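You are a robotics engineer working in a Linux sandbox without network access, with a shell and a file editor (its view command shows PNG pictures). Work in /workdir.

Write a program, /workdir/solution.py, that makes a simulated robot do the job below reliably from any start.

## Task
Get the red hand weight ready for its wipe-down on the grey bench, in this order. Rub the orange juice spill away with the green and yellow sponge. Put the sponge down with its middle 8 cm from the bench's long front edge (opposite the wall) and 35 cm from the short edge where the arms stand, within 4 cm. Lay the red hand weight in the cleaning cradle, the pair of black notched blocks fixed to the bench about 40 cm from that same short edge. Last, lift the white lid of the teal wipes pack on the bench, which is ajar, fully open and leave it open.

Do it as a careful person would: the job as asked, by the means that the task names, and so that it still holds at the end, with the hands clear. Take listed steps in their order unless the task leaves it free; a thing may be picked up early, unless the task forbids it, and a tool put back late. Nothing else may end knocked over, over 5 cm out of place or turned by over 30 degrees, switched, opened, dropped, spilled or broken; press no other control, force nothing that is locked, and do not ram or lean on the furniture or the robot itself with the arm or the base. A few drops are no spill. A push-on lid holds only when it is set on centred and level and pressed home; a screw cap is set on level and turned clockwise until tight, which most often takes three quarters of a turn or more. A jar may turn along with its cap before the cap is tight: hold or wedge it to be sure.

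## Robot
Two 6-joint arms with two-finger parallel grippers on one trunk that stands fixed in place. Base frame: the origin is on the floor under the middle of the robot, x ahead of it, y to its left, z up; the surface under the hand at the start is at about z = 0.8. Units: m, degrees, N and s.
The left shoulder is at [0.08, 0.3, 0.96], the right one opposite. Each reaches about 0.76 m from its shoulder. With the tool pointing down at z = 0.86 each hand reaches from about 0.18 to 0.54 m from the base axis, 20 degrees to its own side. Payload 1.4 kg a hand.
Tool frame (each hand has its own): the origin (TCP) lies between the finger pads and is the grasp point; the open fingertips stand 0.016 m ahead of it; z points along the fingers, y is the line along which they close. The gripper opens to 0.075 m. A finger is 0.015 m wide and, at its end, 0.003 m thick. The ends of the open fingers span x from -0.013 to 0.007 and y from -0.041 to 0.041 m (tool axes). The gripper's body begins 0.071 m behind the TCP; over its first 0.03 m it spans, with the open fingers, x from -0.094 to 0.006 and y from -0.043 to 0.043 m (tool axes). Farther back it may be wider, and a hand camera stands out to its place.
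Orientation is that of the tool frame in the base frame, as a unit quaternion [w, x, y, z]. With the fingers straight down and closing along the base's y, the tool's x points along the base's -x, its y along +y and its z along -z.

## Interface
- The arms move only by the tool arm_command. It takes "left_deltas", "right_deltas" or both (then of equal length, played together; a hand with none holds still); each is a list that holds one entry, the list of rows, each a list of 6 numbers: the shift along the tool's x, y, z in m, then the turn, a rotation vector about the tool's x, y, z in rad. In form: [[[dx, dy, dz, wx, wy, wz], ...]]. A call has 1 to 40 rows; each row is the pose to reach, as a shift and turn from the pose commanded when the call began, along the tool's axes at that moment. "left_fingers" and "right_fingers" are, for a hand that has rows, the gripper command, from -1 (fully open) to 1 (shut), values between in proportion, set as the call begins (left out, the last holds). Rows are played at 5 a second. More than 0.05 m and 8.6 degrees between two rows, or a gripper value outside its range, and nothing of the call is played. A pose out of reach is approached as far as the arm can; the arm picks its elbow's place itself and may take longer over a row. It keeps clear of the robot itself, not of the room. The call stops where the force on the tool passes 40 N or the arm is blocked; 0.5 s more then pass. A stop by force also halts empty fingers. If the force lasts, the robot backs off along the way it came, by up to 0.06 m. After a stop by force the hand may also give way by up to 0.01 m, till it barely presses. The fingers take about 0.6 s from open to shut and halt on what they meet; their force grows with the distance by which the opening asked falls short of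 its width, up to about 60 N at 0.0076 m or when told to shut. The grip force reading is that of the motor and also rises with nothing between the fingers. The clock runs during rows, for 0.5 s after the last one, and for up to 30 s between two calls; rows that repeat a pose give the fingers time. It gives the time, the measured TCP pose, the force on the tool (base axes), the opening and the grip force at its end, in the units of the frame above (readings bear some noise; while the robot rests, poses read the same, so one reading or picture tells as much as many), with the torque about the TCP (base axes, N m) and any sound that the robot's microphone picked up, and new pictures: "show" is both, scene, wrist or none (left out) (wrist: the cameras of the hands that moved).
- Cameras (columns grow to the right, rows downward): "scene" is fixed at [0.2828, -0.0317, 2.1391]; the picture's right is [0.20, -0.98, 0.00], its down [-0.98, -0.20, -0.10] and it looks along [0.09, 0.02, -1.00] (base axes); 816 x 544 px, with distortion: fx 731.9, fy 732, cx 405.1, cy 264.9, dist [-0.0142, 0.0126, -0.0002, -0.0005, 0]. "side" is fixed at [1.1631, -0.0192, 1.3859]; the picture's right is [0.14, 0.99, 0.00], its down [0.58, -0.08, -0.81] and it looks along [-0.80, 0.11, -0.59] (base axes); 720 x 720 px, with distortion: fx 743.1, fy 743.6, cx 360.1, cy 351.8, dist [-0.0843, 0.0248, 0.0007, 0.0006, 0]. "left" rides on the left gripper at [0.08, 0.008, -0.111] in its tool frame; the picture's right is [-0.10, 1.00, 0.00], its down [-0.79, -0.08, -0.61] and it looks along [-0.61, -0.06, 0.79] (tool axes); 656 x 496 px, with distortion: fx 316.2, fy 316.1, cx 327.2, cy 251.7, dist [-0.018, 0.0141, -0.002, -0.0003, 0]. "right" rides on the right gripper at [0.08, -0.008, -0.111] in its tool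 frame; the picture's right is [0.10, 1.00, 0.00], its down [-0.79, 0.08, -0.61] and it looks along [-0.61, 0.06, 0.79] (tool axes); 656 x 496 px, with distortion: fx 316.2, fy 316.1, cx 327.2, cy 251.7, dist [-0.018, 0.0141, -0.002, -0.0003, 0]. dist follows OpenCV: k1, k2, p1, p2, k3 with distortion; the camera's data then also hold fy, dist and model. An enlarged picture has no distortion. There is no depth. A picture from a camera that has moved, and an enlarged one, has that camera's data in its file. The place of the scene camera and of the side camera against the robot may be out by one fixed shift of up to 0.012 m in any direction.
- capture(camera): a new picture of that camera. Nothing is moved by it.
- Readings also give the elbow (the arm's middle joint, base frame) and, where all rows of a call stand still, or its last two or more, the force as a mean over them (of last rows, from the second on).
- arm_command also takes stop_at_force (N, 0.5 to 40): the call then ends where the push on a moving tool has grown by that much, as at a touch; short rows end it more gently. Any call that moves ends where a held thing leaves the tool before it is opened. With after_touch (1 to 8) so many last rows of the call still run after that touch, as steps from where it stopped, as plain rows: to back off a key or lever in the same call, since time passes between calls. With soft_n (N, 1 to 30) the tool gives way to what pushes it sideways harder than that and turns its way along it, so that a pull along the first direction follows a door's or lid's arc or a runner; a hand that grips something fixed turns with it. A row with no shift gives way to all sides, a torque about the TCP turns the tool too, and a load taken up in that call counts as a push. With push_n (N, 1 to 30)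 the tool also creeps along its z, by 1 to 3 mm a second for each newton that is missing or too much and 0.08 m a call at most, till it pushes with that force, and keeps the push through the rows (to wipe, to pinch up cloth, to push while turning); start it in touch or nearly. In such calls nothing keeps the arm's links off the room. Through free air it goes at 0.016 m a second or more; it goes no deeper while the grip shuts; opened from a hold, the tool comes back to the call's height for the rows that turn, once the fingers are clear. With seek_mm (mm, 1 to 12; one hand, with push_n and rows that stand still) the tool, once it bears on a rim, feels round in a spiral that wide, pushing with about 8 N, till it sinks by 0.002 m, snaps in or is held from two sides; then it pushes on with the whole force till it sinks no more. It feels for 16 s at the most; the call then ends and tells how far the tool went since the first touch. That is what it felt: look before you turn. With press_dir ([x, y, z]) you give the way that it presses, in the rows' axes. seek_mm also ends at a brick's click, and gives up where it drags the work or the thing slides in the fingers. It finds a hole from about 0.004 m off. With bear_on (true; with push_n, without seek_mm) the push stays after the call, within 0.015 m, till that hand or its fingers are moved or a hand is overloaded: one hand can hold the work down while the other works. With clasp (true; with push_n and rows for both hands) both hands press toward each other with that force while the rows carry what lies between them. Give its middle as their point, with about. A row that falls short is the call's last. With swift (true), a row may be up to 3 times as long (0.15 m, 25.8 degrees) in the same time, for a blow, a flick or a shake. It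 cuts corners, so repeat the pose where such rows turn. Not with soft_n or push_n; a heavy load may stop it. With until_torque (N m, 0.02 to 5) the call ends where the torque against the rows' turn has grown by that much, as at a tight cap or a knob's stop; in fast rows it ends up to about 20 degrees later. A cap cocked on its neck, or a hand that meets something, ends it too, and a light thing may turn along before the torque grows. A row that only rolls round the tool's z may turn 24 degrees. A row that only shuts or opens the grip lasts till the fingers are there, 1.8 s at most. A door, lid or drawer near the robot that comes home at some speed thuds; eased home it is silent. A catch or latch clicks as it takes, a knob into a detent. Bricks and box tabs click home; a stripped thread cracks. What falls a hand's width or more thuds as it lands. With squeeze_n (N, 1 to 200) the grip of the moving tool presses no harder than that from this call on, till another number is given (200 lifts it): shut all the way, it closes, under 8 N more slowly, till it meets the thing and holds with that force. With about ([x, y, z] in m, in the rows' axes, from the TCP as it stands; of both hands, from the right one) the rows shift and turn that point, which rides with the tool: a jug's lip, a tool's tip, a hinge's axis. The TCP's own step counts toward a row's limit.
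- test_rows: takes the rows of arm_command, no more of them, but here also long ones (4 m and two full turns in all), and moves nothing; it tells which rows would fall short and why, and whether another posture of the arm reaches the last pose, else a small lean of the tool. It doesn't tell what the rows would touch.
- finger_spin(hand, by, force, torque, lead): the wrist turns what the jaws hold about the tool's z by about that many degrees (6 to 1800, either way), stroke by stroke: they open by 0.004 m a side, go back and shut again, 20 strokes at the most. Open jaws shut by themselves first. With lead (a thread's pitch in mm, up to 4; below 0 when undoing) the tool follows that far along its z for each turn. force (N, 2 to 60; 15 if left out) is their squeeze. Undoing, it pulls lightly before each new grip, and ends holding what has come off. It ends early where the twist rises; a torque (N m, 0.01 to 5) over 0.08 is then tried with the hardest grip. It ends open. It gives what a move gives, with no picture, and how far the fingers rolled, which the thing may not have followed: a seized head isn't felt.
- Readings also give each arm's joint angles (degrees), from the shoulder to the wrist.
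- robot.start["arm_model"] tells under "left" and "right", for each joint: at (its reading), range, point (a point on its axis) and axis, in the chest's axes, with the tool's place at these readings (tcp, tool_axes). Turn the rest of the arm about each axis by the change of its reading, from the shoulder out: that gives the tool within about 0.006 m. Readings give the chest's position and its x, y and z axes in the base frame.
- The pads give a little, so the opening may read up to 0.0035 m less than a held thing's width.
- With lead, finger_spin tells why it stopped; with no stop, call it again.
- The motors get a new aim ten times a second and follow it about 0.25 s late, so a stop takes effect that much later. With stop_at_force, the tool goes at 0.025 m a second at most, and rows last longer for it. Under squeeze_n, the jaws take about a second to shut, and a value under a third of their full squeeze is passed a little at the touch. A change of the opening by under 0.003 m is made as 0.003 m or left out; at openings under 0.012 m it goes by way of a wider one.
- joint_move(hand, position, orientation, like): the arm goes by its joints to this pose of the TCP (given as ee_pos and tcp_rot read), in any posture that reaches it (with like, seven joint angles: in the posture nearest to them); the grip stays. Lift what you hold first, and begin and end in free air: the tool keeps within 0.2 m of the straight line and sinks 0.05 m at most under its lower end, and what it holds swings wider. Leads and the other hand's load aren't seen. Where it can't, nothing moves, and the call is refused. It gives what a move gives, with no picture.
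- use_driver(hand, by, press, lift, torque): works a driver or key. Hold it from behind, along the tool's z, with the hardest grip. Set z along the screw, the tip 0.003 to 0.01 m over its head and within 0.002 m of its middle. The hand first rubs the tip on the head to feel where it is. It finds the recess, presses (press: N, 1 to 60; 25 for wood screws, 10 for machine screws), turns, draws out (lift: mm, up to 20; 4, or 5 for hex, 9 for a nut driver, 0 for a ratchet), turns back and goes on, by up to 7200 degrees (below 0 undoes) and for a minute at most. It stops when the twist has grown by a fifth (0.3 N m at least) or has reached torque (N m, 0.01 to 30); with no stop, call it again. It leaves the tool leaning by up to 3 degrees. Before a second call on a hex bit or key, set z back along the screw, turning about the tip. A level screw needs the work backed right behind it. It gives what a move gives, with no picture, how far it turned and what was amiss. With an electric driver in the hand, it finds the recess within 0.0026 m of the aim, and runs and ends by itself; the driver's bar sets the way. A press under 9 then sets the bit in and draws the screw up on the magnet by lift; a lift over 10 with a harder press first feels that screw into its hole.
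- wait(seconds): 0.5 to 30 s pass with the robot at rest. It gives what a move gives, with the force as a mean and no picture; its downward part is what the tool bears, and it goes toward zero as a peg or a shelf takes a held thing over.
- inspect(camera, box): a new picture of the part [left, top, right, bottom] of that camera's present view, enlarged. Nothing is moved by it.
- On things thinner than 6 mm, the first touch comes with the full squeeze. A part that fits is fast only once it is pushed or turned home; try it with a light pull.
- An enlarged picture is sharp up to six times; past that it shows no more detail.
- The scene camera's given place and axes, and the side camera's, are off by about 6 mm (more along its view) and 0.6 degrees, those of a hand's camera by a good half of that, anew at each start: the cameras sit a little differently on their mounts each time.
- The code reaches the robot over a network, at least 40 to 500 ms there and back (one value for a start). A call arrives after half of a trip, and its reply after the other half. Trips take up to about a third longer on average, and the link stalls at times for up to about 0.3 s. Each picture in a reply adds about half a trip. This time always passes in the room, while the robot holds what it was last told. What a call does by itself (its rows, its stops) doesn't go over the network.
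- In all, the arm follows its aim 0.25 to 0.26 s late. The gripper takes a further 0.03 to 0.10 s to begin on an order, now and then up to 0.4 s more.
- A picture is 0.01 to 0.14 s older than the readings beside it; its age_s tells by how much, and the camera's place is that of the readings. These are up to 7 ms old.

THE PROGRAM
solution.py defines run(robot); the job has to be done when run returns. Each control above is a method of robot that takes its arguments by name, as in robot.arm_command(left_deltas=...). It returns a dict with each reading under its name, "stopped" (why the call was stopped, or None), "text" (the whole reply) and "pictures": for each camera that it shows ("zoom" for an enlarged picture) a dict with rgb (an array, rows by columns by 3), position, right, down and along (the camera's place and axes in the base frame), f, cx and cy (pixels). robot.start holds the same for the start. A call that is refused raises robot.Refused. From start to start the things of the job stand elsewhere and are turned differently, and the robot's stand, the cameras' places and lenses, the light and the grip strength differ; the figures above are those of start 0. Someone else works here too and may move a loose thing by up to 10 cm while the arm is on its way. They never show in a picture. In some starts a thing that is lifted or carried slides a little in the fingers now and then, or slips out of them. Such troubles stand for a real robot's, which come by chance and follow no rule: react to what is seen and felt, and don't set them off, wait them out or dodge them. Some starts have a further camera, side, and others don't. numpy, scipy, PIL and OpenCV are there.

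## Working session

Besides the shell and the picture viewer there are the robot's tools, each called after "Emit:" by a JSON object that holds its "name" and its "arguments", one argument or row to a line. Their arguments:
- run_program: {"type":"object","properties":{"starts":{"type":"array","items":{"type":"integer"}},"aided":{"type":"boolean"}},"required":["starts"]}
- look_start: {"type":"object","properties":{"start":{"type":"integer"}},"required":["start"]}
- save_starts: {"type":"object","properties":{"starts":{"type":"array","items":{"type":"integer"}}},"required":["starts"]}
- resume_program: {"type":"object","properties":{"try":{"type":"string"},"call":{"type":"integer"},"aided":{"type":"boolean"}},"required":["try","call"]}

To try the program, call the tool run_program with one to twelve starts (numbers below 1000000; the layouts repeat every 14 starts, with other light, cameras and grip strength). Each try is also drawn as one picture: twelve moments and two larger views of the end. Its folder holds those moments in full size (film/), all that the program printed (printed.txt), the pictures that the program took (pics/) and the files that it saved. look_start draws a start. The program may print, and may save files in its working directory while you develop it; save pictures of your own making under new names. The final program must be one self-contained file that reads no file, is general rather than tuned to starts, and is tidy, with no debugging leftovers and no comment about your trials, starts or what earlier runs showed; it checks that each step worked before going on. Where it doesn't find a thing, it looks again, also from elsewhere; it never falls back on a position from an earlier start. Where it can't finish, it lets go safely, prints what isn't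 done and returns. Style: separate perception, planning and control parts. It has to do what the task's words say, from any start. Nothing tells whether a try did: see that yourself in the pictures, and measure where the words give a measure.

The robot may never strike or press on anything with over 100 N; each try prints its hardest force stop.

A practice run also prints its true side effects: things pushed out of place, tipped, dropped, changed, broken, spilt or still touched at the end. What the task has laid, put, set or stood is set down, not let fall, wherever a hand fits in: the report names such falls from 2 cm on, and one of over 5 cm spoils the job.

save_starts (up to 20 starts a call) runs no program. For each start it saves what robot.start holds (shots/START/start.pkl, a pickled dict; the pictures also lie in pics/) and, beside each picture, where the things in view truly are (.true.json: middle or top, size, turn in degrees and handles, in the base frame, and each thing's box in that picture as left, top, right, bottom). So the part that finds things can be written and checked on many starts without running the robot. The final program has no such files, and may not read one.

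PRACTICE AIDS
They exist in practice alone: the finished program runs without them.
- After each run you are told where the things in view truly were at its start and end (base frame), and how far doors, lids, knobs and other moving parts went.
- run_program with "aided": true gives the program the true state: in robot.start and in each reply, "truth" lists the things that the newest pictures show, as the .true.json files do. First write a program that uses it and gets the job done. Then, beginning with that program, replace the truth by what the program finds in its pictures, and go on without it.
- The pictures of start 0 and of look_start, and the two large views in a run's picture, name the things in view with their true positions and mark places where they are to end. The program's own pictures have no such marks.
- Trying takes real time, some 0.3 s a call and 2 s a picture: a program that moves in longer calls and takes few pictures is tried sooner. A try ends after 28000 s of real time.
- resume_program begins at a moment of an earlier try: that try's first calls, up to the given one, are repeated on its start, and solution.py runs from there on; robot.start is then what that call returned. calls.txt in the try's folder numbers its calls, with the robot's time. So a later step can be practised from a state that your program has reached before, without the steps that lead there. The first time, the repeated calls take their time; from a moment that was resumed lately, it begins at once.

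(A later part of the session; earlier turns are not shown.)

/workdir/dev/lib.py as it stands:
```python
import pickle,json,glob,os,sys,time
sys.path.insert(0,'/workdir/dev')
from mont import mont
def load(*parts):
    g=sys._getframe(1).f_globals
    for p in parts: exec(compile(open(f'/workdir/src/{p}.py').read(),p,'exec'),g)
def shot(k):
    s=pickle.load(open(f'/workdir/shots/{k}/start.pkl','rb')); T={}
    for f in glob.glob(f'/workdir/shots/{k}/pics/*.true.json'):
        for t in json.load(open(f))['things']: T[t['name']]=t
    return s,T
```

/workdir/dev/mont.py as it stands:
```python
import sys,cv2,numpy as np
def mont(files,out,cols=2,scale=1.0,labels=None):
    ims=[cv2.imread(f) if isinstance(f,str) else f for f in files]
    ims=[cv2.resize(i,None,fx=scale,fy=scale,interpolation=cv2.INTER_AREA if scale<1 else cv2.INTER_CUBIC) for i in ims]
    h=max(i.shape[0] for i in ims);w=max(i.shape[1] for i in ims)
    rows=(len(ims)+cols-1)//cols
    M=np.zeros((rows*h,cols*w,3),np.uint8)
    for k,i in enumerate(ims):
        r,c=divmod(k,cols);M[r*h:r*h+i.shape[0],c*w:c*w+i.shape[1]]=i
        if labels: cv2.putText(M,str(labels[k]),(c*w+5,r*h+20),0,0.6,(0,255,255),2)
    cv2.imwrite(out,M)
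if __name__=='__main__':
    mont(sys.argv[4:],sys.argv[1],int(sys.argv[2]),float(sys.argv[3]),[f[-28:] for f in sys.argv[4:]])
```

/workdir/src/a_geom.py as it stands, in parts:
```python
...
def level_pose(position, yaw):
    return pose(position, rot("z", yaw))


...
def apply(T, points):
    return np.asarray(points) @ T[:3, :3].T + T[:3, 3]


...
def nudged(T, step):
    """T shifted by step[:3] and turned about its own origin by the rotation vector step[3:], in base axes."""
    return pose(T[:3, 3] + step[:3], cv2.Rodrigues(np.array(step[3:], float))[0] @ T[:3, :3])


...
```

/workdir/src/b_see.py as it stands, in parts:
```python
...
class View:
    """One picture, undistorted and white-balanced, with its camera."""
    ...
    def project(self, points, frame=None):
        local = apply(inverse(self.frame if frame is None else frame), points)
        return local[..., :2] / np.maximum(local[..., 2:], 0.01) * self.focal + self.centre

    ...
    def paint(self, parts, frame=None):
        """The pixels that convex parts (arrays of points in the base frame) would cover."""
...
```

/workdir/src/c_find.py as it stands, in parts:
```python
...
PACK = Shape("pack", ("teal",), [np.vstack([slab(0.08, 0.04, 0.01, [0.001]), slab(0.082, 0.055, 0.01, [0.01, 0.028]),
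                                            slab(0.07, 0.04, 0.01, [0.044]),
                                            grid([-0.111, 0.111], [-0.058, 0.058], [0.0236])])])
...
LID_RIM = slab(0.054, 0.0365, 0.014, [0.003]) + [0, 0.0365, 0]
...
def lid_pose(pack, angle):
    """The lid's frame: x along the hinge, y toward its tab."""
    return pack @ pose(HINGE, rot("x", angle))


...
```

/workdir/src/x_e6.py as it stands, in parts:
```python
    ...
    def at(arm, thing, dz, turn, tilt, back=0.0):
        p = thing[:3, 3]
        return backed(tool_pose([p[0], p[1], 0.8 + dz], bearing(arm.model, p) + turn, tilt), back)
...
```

```bash
cd /workdir && python3 - <<'E'
import sys,pickle; sys.path.insert(0,'dev')
import numpy as np
from lib import *
D=pickle.load(open('runs/013_start13/log.pkl','rb'))
for e in D['log']:
    print(e['side'],e['read'][:3,3].round(3),[(t['name'],t['centre'],t.get('yaw')) for t in e['truth'] if t['name'] in('hand weight','sponge')])
for k in range(14):
    s,T=shot(k); print(k,{n[-6:]:t.get('centre',t.get('top'))[:2] for n,t in T.items() if n in('sponge','hand weight','right cleaning cradle','wipes pack')},T['hand weight'].get('yaw'), 'side' in s['pictures'])
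E
```

```text
left [0.618 0.164 0.897] [('sponge', [0.616, 0.161, 0.816], None), ('hand weight', [0.385, 0.142, 0.826], -161.0)]
left [0.391 0.14  0.901] [('sponge', [0.616, 0.161, 0.816], None), ('hand weight', [0.334, 0.129, 0.826], -168.0)]
left [0.386 0.142 0.911] [('sponge', [0.616, 0.161, 0.816], None), ('hand weight', [0.334, 0.129, 0.826], -168.0)]
left [0.387 0.141 0.911] [('sponge', [0.616, 0.161, 0.816], None), ('hand weight', [0.334, 0.129, 0.826], -168.0)]
left [0.37  0.147 0.906] [('sponge', [0.616, 0.161, 0.816], None), ('hand weight', [0.334, 0.129, 0.826], -168.0)]
right [0.389 0.134 0.904] [('sponge', [0.616, 0.161, 0.816], None), ('hand weight', [0.334, 0.129, 0.826], -168.0)]
right [0.388 0.145 0.903] [('sponge', [0.616, 0.161, 0.816], None), ('hand weight', [0.334, 0.129, 0.826], -168.0)]
right [0.39  0.141 0.904] [('sponge', [0.616, 0.161, 0.816], None), ('hand weight', [0.334, 0.129, 0.826], -168.0)]
right [ 0.325 -0.147  0.904] [('sponge', [0.616, 0.161, 0.816], None), ('hand weight', [0.334, 0.129, 0.826], -168.0)]
right [ 0.432 -0.15   0.94 ] [('sponge', [0.616, 0.161, 0.816], None), ('hand weight', [0.334, 0.129, 0.826], -168.0)]
right [ 0.435 -0.149  0.943] [('sponge', [0.616, 0.161, 0.816], None), ('hand weight', [0.334, 0.129, 0.826], -168.0)]
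right [ 0.428 -0.148  0.936] [('sponge', [0.616, 0.161, 0.816], None), ('hand weight', [0.334, 0.129, 0.826], -168.0)]
right [ 0.681 -0.162  0.905] [('sponge', [0.616, 0.161, 0.816], None), ('hand weight', [0.334, 0.129, 0.826], -168.0)]
right [ 0.683 -0.161  0.889] [('sponge', [0.616, 0.161, 0.816], None), ('hand weight', [0.334, 0.129, 0.826], -168.0)]
0 {'sponge': [0.564, 0.278], 'weight': [0.441, 0.162], 'cradle': [0.68, -0.06], 's pack': [0.43, -0.045]} -100.0 True
1 {'sponge': [0.555, 0.287], 'weight': [0.352, 0.177], 'cradle': [0.68, -0.06], 's pack': [0.43, -0.045]} 151.0 True
2 {'sponge': [0.639, 0.237], 'weight': [0.447, 0.115], 'cradle': [0.73, -0.11], 's pack': [0.48, -0.095]} 2.0 True
3 {'sponge': [0.618, 0.23], 'weight': [0.376, 0.136], 'cradle': [0.68, -0.11], 's pack': [0.43, -0.095]} -28.0 True
4 {'sponge': [0.647, 0.221], 'weight': [0.416, 0.17], 'cradle': [0.68, -0.11], 's pack': [0.43, -0.095]} -59.0 True
5 {'sponge': [0.603, 0.294], 'weight': [0.416, 0.213], 'cradle': [0.73, -0.06], 's pack': [0.48, -0.045]} -108.0 True
6 {'sponge': [0.673, 0.244], 'weight': [0.431, 0.118], 'cradle': [0.73, -0.11], 's pack': [0.48, -0.095]} 36.0 True
7 {'sponge': [0.47, 0.136], 'weight': [0.362, 0.151], 'cradle': [0.68, -0.11], 's pack': [0.43, -0.095]} -174.0 True
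8 {'sponge': [0.567, 0.156], 'weight': [0.384, 0.102], 'cradle': [0.73, -0.16], 's pack': [0.48, -0.145]} 23.0 True
9 {'sponge': [0.386, 0.164], 'weight': [0.42, 0.05], 'cradle': [0.68, -0.16], 's pack': [0.43, -0.145]} 90.0 True
10 {'sponge': [0.68, 0.262], 'weight': [0.476, 0.274], 'cradle': [0.73, -0.06], 's pack': [0.48, -0.045]} 13.0 True
11 {'sponge': [0.52, 0.125], 'weight': [0.442, 0.274], 'cradle': [0.73, -0.06], 's pack': [0.48, -0.045]} -168.0 True
12 {'sponge': [0.416, 0.246], 'weight': [0.406, 0.086], 'cradle': [0.73, -0.11], 's pack': [0.48, -0.095]} -78.0 True
13 {'sponge': [0.616, 0.161], 'weight': [0.385, 0.142], 'cradle': [0.68, -0.16], 's pack': [0.43, -0.145]} -161.0 True
```

View /workdir/runs/013_start13/film.png

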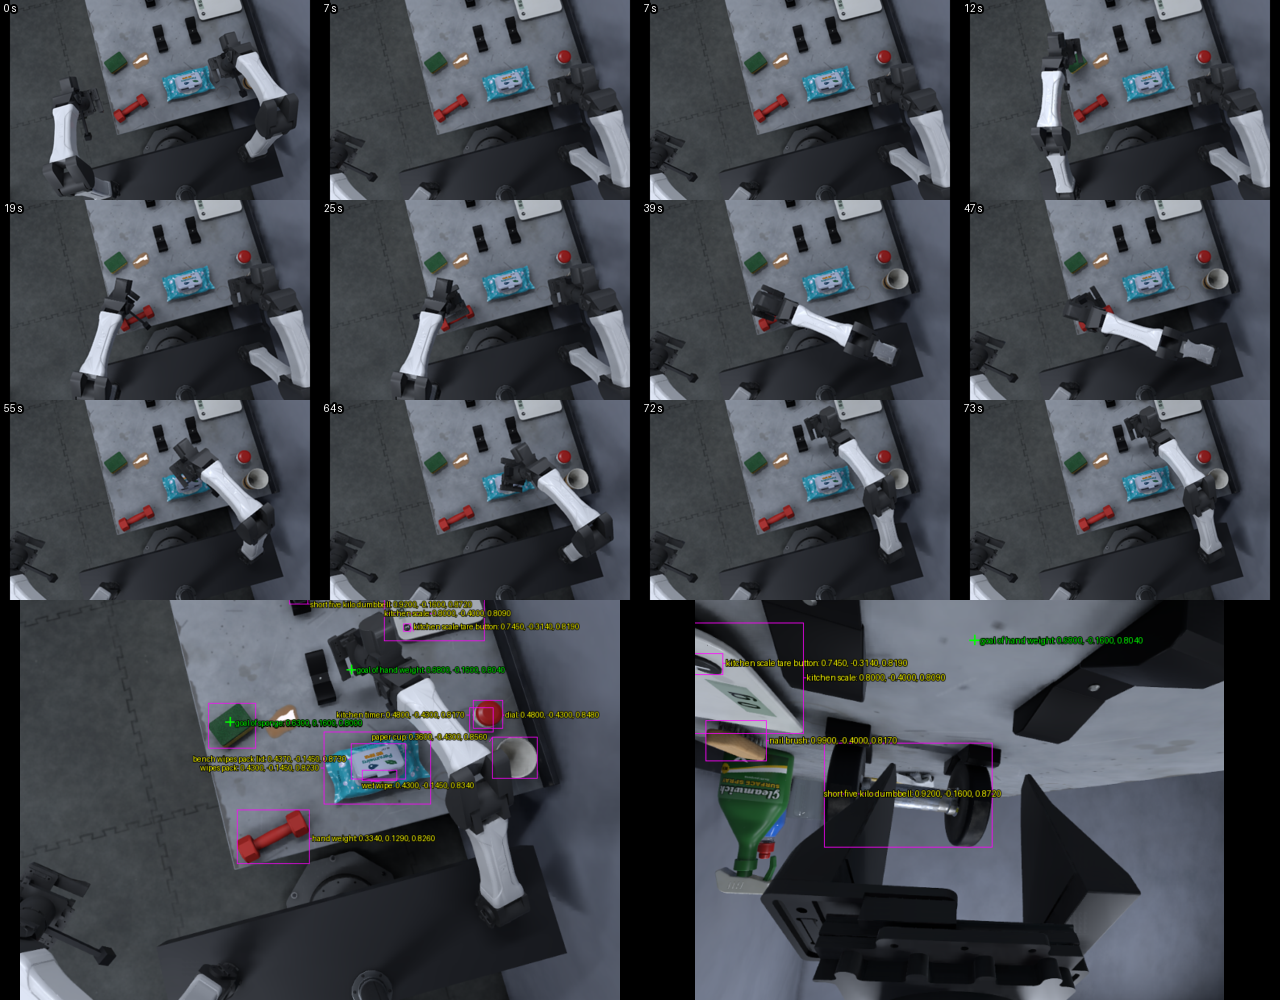

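```bash
cd /workdir && cat > dev/packview.py <<'E'
import sys,pickle; sys.path.insert(0,'dev')
from lib import *
load('a_geom','b_see','c_find')
O=pickle.load(open('dev/calib.pkl','rb')); files=[]
for run,E in O.items():
    D=pickle.load(open(run+'/log.pkl','rb'))
    for e in D['log']:
        if e['side']!='right': continue
        m=[x for x in E if np.allclose(x['tool'],e['read'])]
        if not m: continue
        m=m[0]; v=View(e['picture']); v.frame=nudged(m['tool'],m['x'])@m['mount']
        P=[level_pose([*t['centre'][:2],0.8],90) for t in D['start']['truth'] if t['name']=='wipes pack'][0]
        if np.linalg.norm(e['read'][:2,3]-P[:2,3])>0.15: continue
        im=np.clip(v.rgb*170,0,255).astype(np.uint8)[...,::-1].copy()
        cv2.drawContours(im,cv2.findContours(v.paint(PACK.at(P)),cv2.RETR_EXTERNAL,cv2.CHAIN_APPROX_NONE)[0],-1,(0,0,255),1)
        cv2.polylines(im,[v.project(apply(lid_pose(P,30),LID_RIM)).astype(np.int32)],True,(0,255,255),1)
        for p,_,n in m['obs']:
            for x in p: cv2.circle(im,tuple(int(a) for a in x),1,(0,255,0),-1)
        f=f'/tmp/p{len(files)}.png'; cv2.imwrite(f,im); files.append(f)
print(' '.join(files))
E
F=$(python3 dev/packview.py); python3 dev/mont.py dev/m1.png 3 0.85 $(echo $F | cut -d' ' -f1-9)
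```

```text
(no output)
```

View /workdir/dev/m1.png

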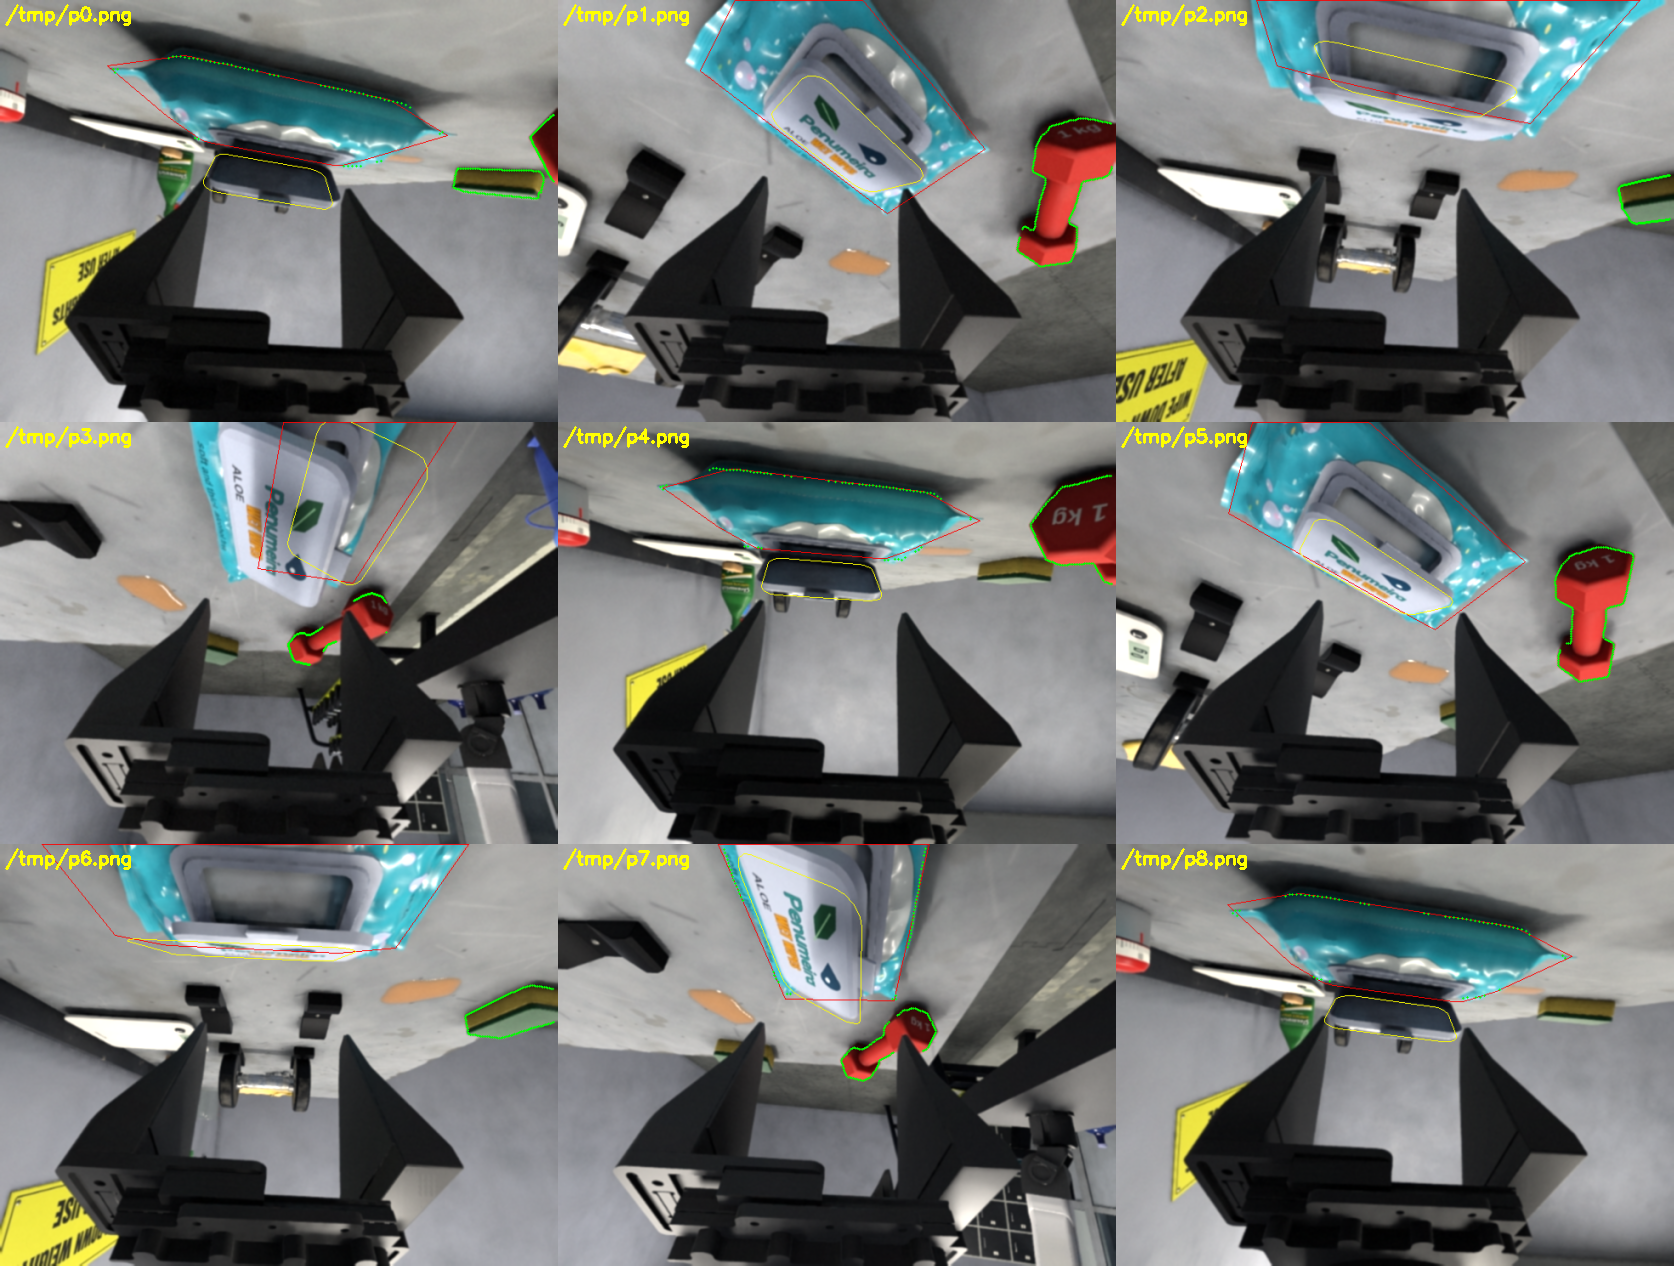

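```bash
cd /workdir && ls -la src dev && cat dev/build.sh && cat src/a_geom.py src/b_see.py
```

```text
dev:
total 8036
drwxr-xr-x 2 agent agent    4096 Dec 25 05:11 .
drwxr-xr-x 8 agent agent    4096 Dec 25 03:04 ..
-rw-r--r-- 1 agent agent     235 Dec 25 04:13 build.sh
-rw-r--r-- 1 agent agent  321959 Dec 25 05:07 calib.pkl
-rw-r--r-- 1 agent agent    2209 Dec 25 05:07 calib.py
-rw-r--r-- 1 agent agent    1395 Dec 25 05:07 calib2.py
-rw-r--r-- 1 agent agent     933 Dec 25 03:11 col.py
-rw-r--r-- 1 agent agent     764 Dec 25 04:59 droop.py
-rw-r--r-- 1 agent agent     190 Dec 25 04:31 exp.sh
-rw-r--r-- 1 agent agent    3209 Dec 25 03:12 fit1.py
-rw-r--r-- 1 agent agent     417 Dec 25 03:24 fit2.py
-rw-r--r-- 1 agent agent    3583 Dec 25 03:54 fit3.py
-rw-r--r-- 1 agent agent     447 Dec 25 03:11 lib.py
-rw-r--r-- 1 agent agent 2504518 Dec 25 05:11 m1.png
-rw-r--r-- 1 agent agent 1649175 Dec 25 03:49 m2.png
-rw-r--r-- 1 agent agent 3637323 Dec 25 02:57 m3.png
-rw-r--r-- 1 agent agent     743 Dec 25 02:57 mont.py
-rw-r--r-- 1 agent agent    1693 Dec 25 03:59 mount.pkl
-rw-r--r-- 1 agent agent    1128 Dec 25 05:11 packview.py
-rw-r--r-- 1 agent agent    1451 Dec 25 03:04 reach.py
-rw-r--r-- 1 agent agent     830 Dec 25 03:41 reach2.py
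-rw-r--r-- 1 agent agent     691 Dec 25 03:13 seg.py
-rw-r--r-- 1 agent agent     745 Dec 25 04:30 showlog.py
-rw-r--r-- 1 agent agent     649 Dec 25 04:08 t2.py
-rw-r--r-- 1 agent agent     813 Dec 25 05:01 t3.py
-rw-r--r-- 1 agent agent     762 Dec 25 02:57 tab.py
-rw-r--r-- 1 agent agent    1934 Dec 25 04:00 tfind.py
-rw-r--r-- 1 agent agent     863 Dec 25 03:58 tips.py
-rw-r--r-- 1 agent agent    1732 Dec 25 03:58 tips2.py
-rw-r--r-- 1 agent agent    1937 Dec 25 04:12 tplan.py

src:
total 112
drwxr-xr-x 2 agent agent  4096 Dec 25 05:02 .
drwxr-xr-x 8 agent agent  4096 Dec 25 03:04 ..
-rw-r--r-- 1 agent agent  5685 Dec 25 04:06 a_geom.py
-rw-r--r-- 1 agent agent  5022 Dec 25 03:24 b_see.py
-rw-r--r-- 1 agent agent 12044 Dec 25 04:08 c_find.py
-rw-r--r-- 1 agent agent 15805 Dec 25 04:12 d_plan.py
-rw-r--r-- 1 agent agent  7771 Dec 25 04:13 e_arm.py
-rw-r--r-- 1 agent agent 13238 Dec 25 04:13 f_job.py
-rw-r--r-- 1 agent agent  3109 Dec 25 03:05 x_ctl0.py
-rw-r--r-- 1 agent agent  1186 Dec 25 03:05 x_e1.py
-rw-r--r-- 1 agent agent  1908 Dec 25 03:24 x_e2.py
-rw-r--r-- 1 agent agent  2849 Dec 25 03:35 x_e3.py
-rw-r--r-- 1 agent agent  3241 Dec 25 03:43 x_e4.py
-rw-r--r-- 1 agent agent  3107 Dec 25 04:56 x_e5.py
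-rw-r--r-- 1 agent agent  1546 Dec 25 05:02 x_e6.py
-rw-r--r-- 1 agent agent  2891 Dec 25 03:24 x_reg.py
-rw-r--r-- 1 agent agent  3879 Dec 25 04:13 z_dev.py
cd /workdir; cat src/a_geom.py src/b_see.py src/c_find.py src/d_plan.py src/e_arm.py src/f_job.py $([ "$1" = final ] || echo src/z_dev.py) > solution.py; python3 -c "import ast;ast.parse(open('solution.py').read())"; wc -l solution.py
import itertools
import math
from dataclasses import dataclass, replace

import cv2
import numpy as np
from scipy.optimize import least_squares
from scipy.spatial.transform import Rotation

UP = np.array([0.0, 0.0, 1.0])
BENCH_Z = 0.8


# ---------------------------------------------------------------- geometry

def rot(axis, degrees):
    c, s = math.cos(math.radians(degrees)), math.sin(math.radians(degrees))
    if axis == "x":
        return np.array([[1, 0, 0], [0, c, -s], [0, s, c]])
    if axis == "y":
        return np.array([[c, 0, s], [0, 1, 0], [-s, 0, c]])
    return np.array([[c, -s, 0], [s, c, 0], [0, 0, 1]])


def pose(position=(0, 0, 0), rotation=None):
    T = np.eye(4)
    T[:3, 3] = position
    if rotation is not None:
        T[:3, :3] = rotation
    return T


def level_pose(position, yaw):
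    return pose(position, rot("z", yaw))


def inverse(T):
    return pose(-T[:3, :3].T @ T[:3, 3], T[:3, :3].T)


def apply(T, points):
    return np.asarray(points) @ T[:3, :3].T + T[:3, 3]


def shifted(T, shift):
    return pose(T[:3, 3] + shift, T[:3, :3])


def nudged(T, step):
    """T shifted by step[:3] and turned about its own origin by the rotation vector step[3:], in base axes."""
    return pose(T[:3, 3] + step[:3], cv2.Rodrigues(np.array(step[3:], float))[0] @ T[:3, :3])


def difference(A, B):
    """The step that nudges A onto B."""
    return np.r_[B[:3, 3] - A[:3, 3], Rotation.from_matrix(B[:3, :3] @ A[:3, :3].T).as_rotvec()]


def yaw_of(T):
    return math.degrees(math.atan2(T[1, 0], T[0, 0]))


def wrap(degrees, period=360.0):
    return (degrees + period / 2) % period - period / 2


def grid(xs, ys, zs):
    return np.array(list(itertools.product(xs, ys, zs)), float)


def between(a, b, count):
    return np.linspace(np.asarray(a, float), np.asarray(b, float), count)


def tool_pose(position, heading, tilt, lean=0):
    """Fingers down, swung by tilt toward the heading, then by lean about the heading's line."""
    return pose(position, rot("z", heading) @ rot("x", lean) @ rot("y", 180 - tilt))


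def backed(T, distance):
    """The tool pose T drawn back along its fingers."""
    return shifted(T, -distance * T[:3, 2])


class Kinematics:
    """Closed-form model of one arm. Joints: pan, shoulder, elbow, pitch, swing, roll (degrees).

    error is the step from the tool's pose as read to its pose among the things as the cameras place them."""

    def __init__(self, start, side):
        model = start["arm_model"][side]
        chest = pose(start["chest position"], np.array(start["chest axes"]).T)
        p = apply(chest, model["point"])
        tool = chest @ pose(model["tcp"], np.array(model["tool_axes"]).T)
        swing_axis = chest[:3, :3] @ model["axis"][5]
        wrist = p[5] + swing_axis * ((p[6] - p[5]) @ swing_axis)
        self.base = np.array([p[0, 0], p[0, 1], p[1, 2]])
        self.lead = np.linalg.norm(p[1] - self.base)
        self.upper, self.fore, self.drop = (np.linalg.norm(b - a) for a, b in ((p[1], p[3]), (p[3], p[4]), (p[4], wrist)))
        bend = math.degrees(math.acos((p[3] - p[1]) @ (p[4] - p[3]) / self.upper / self.fore))
        self.straight = model["at"][3] - bend
        self.tip = tool[:3, :3].T @ (tool[:3, 3] - wrist)
        span = np.array(model["range"])
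        self.low = np.array([-140, span[1, 0], self.straight, span[4, 0], span[5, 0] - 90, span[6, 0]])
        self.high = np.array([140, span[1, 1], span[3, 1], span[4, 1], span[5, 1] - 90, span[6, 1]])
        self.error = np.zeros(6)

    def forward(self, q):
        slopes = np.radians([q[1], q[1] + q[2] - self.straight, q[1] + q[2] + q[3]])
        lengths = np.array([self.upper, self.fore, self.drop])
        wrist = self.base + rot("z", q[0]) @ [self.lead + lengths @ np.sin(slopes), 0, lengths @ np.cos(slopes)]
        R = rot("z", q[0]) @ rot("y", q[1] + q[2] + q[3]) @ rot("x", q[4]) @ rot("z", q[5])
        return pose(wrist + R @ self.tip, R)

    def solve(self, T):
        """Joint angles for a tool pose, and roughly how far (m) it lies within the arm's range."""
        w = T[:3, 3] - T[:3, :3] @ self.tip - self.base
        pan = math.degrees(math.atan2(w[1], w[0]))
        M = rot("z", -pan) @ T[:3, :3]
        pitch = math.atan2(M[0, 2], M[2, 2]) % (2 * math.pi)
        out = math.hypot(w[0], w[1]) - self.lead - self.drop * math.sin(pitch)
        up = w[2] - self.drop * math.cos(pitch)
        cosine = (out ** 2 + up ** 2 - self.upper ** 2 - self.fore ** 2) / (2 * self.upper * self.fore)
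        bend = math.acos(min(1.0, max(-1.0, cosine)))
        shoulder = math.atan2(out, up) - math.atan2(self.fore * math.sin(bend), self.upper + self.fore * math.cos(bend))
        shoulder, elbow = math.degrees(shoulder), math.degrees(bend) + self.straight
        swing = -math.degrees(math.asin(min(1.0, max(-1.0, M[1, 2]))))
        q = np.array([pan, shoulder, elbow, math.degrees(pitch) - shoulder - elbow, swing,
                      math.degrees(math.atan2(M[1, 0], M[1, 1]))])
        room = np.minimum(q - self.low, self.high - q)
        return q, min(self.upper + self.fore - math.hypot(out, up), 0.0015 * room.min() if bend else 0.0)

    def raised(self, q, z):
        """The posture q with the shoulder turned up until the TCP is at least at the height z."""
        x, _, h = rot("z", -q[0]) @ (self.forward(q)[:3, 3] - self.base) - [self.lead, 0, 0]
        turn = math.asin(min(1.0, (z - self.base[2]) / math.hypot(x, h))) - math.atan2(h, x)
        return q - [0, max(0.0, math.degrees(turn)), 0, 0, 0, 0]

    def reach(self, T):
        return self.solve(nudged(T, -self.error))

    def place(self, q):
        return nudged(self.forward(q), self.error)


# ---------------------------------------------------------------- perception: pictures and outlines

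# name: hue range (degrees), least saturation, least chroma as a share of the bench's brightness
COLOURS = {
    "red": (-22, 13, 0.45, 0.20),
    "orange": (15, 42, 0.16, 0.14),
    "yellow": (36, 75, 0.33, 0.09),
    "green": (75, 165, 0.11, 0.06),
    "teal": (168, 202, 0.38, 0.20),
}


class View:
    """One picture, undistorted and white-balanced, with its camera."""

    def __init__(self, picture):
        axes = np.column_stack([picture["right"], picture["down"], picture["along"]])
        self.frame = pose(picture["position"], Rotation.from_matrix(axes).as_matrix())
        self.focal = np.array([picture["f"], picture.get("fy", picture["f"])], float)
        self.centre = np.array([picture["cx"], picture["cy"]], float)
        rgb = np.asarray(picture["rgb"], np.float32)
        self.valid = np.ones(rgb.shape[:2], np.uint8)
        if picture.get("dist") is not None:
            K = np.array([[self.focal[0], 0, self.centre[0]], [0, self.focal[1], self.centre[1]], [0, 0, 1]])
            maps = cv2.initUndistortRectifyMap(K, np.array(picture["dist"], float), None, K, rgb.shape[1::-1], cv2.CV_32FC1)
            rgb = cv2.remap(rgb, *maps, cv2.INTER_LINEAR, borderMode=cv2.BORDER_REPLICATE)
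            self.valid = cv2.remap(self.valid, *maps, cv2.INTER_NEAREST)
        rgb = cv2.GaussianBlur(rgb, (0, 0), 0.9)
        sample = rgb[::4, ::4].reshape(-1, 3)
        grey = sample[np.ptp(sample, axis=1) < 0.3 * sample.max(axis=1)]
        level = grey.mean(axis=1)
        low, high = np.percentile(level, [70, 92])
        self.rgb = rgb / np.median(grey[(level >= low) & (level <= high)], axis=0).astype(np.float32)
        self.hue, self.saturation, self.value = cv2.split(cv2.cvtColor(self.rgb, cv2.COLOR_RGB2HSV))

    def project(self, points, frame=None):
        local = apply(inverse(self.frame if frame is None else frame), points)
        return local[..., :2] / np.maximum(local[..., 2:], 0.01) * self.focal + self.centre

    def on_plane(self, pixels, z):
        pixels = np.asarray(pixels, float)
        rays = np.concatenate([(pixels - self.centre) / self.focal, np.ones_like(pixels[..., :1])], -1) @ self.frame[:3, :3].T
        return self.frame[:3, 3] + rays * (z - self.frame[2, 3]) / np.minimum(rays[..., 2:], -1e-3)

    def mask(self, *colours):
        found = np.zeros(self.valid.shape, bool)
        for name in colours:
            if name == "black":
                found |= self.value < 0.42
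                continue
            low, high, saturation, chroma = COLOURS[name]
            found |= (((self.hue - low) % 360 <= high - low) & (self.saturation > saturation)
                      & (self.saturation * self.value > chroma))
        return cv2.morphologyEx(found.astype(np.uint8) & self.valid, cv2.MORPH_OPEN, np.ones((3, 3), np.uint8))

    def paint(self, parts, frame=None):
        """The pixels that convex parts (arrays of points in the base frame) would cover."""
        canvas = np.zeros(self.valid.shape, np.uint8)
        for part in parts:
            corners = np.clip(self.project(part, frame), -1e4, 1e4)
            cv2.fillConvexPoly(canvas, cv2.convexHull(np.round(corners).astype(np.int32)), 1)
        return canvas


def grown(mask, pixels):
    return cv2.dilate(mask, cv2.getStructuringElement(cv2.MORPH_ELLIPSE, (2 * pixels + 1,) * 2))


def blobs(mask, least=25):
    """The mask's connected pieces with their holes filled, largest first."""
    contours = cv2.findContours(mask, cv2.RETR_EXTERNAL, cv2.CHAIN_APPROX_SIMPLE)[0]
    for contour in sorted(contours, key=cv2.contourArea, reverse=True):
        if cv2.contourArea(contour) >= least:
            yield cv2.drawContours(np.zeros_like(mask), [contour], -1, 1, cv2.FILLED)


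def outline(view, mask, hidden=None, most=220):
    """Points on the mask's border, but for those where the picture ends or something stands in front."""
    blind = 1 - view.valid
    blind[[0, -1]] = 1
    blind[:, [0, -1]] = 1
    blind = grown(blind if hidden is None else blind | hidden, 3)
    contours = cv2.findContours(mask, cv2.RETR_EXTERNAL, cv2.CHAIN_APPROX_NONE)[0]
    points = np.vstack([c[:, 0] for c in contours] + [np.zeros((0, 2), int)])
    points = points[blind[points[:, 1], points[:, 0]] == 0]
    return points[::len(points) // most + 1].astype(float)


def outline_misfit(view, points, parts, frame=None):
    """Signed distances (pixels) from outline points to the silhouette of convex parts."""
    distances = []
    for part in parts:
        corners = view.project(part, frame)
        corners = corners[cv2.convexHull(corners.astype(np.float32), returnPoints=False)[:, 0]]
        edges = np.roll(corners, -1, axis=0) - corners
        normals = edges[:, ::-1] * [1, -1] / (np.linalg.norm(edges, axis=1, keepdims=True) + 1e-9)
        distances.append((points @ normals.T - (corners * normals).sum(axis=1)).max(axis=1))
    return np.min(distances, axis=0) + 0.5
```

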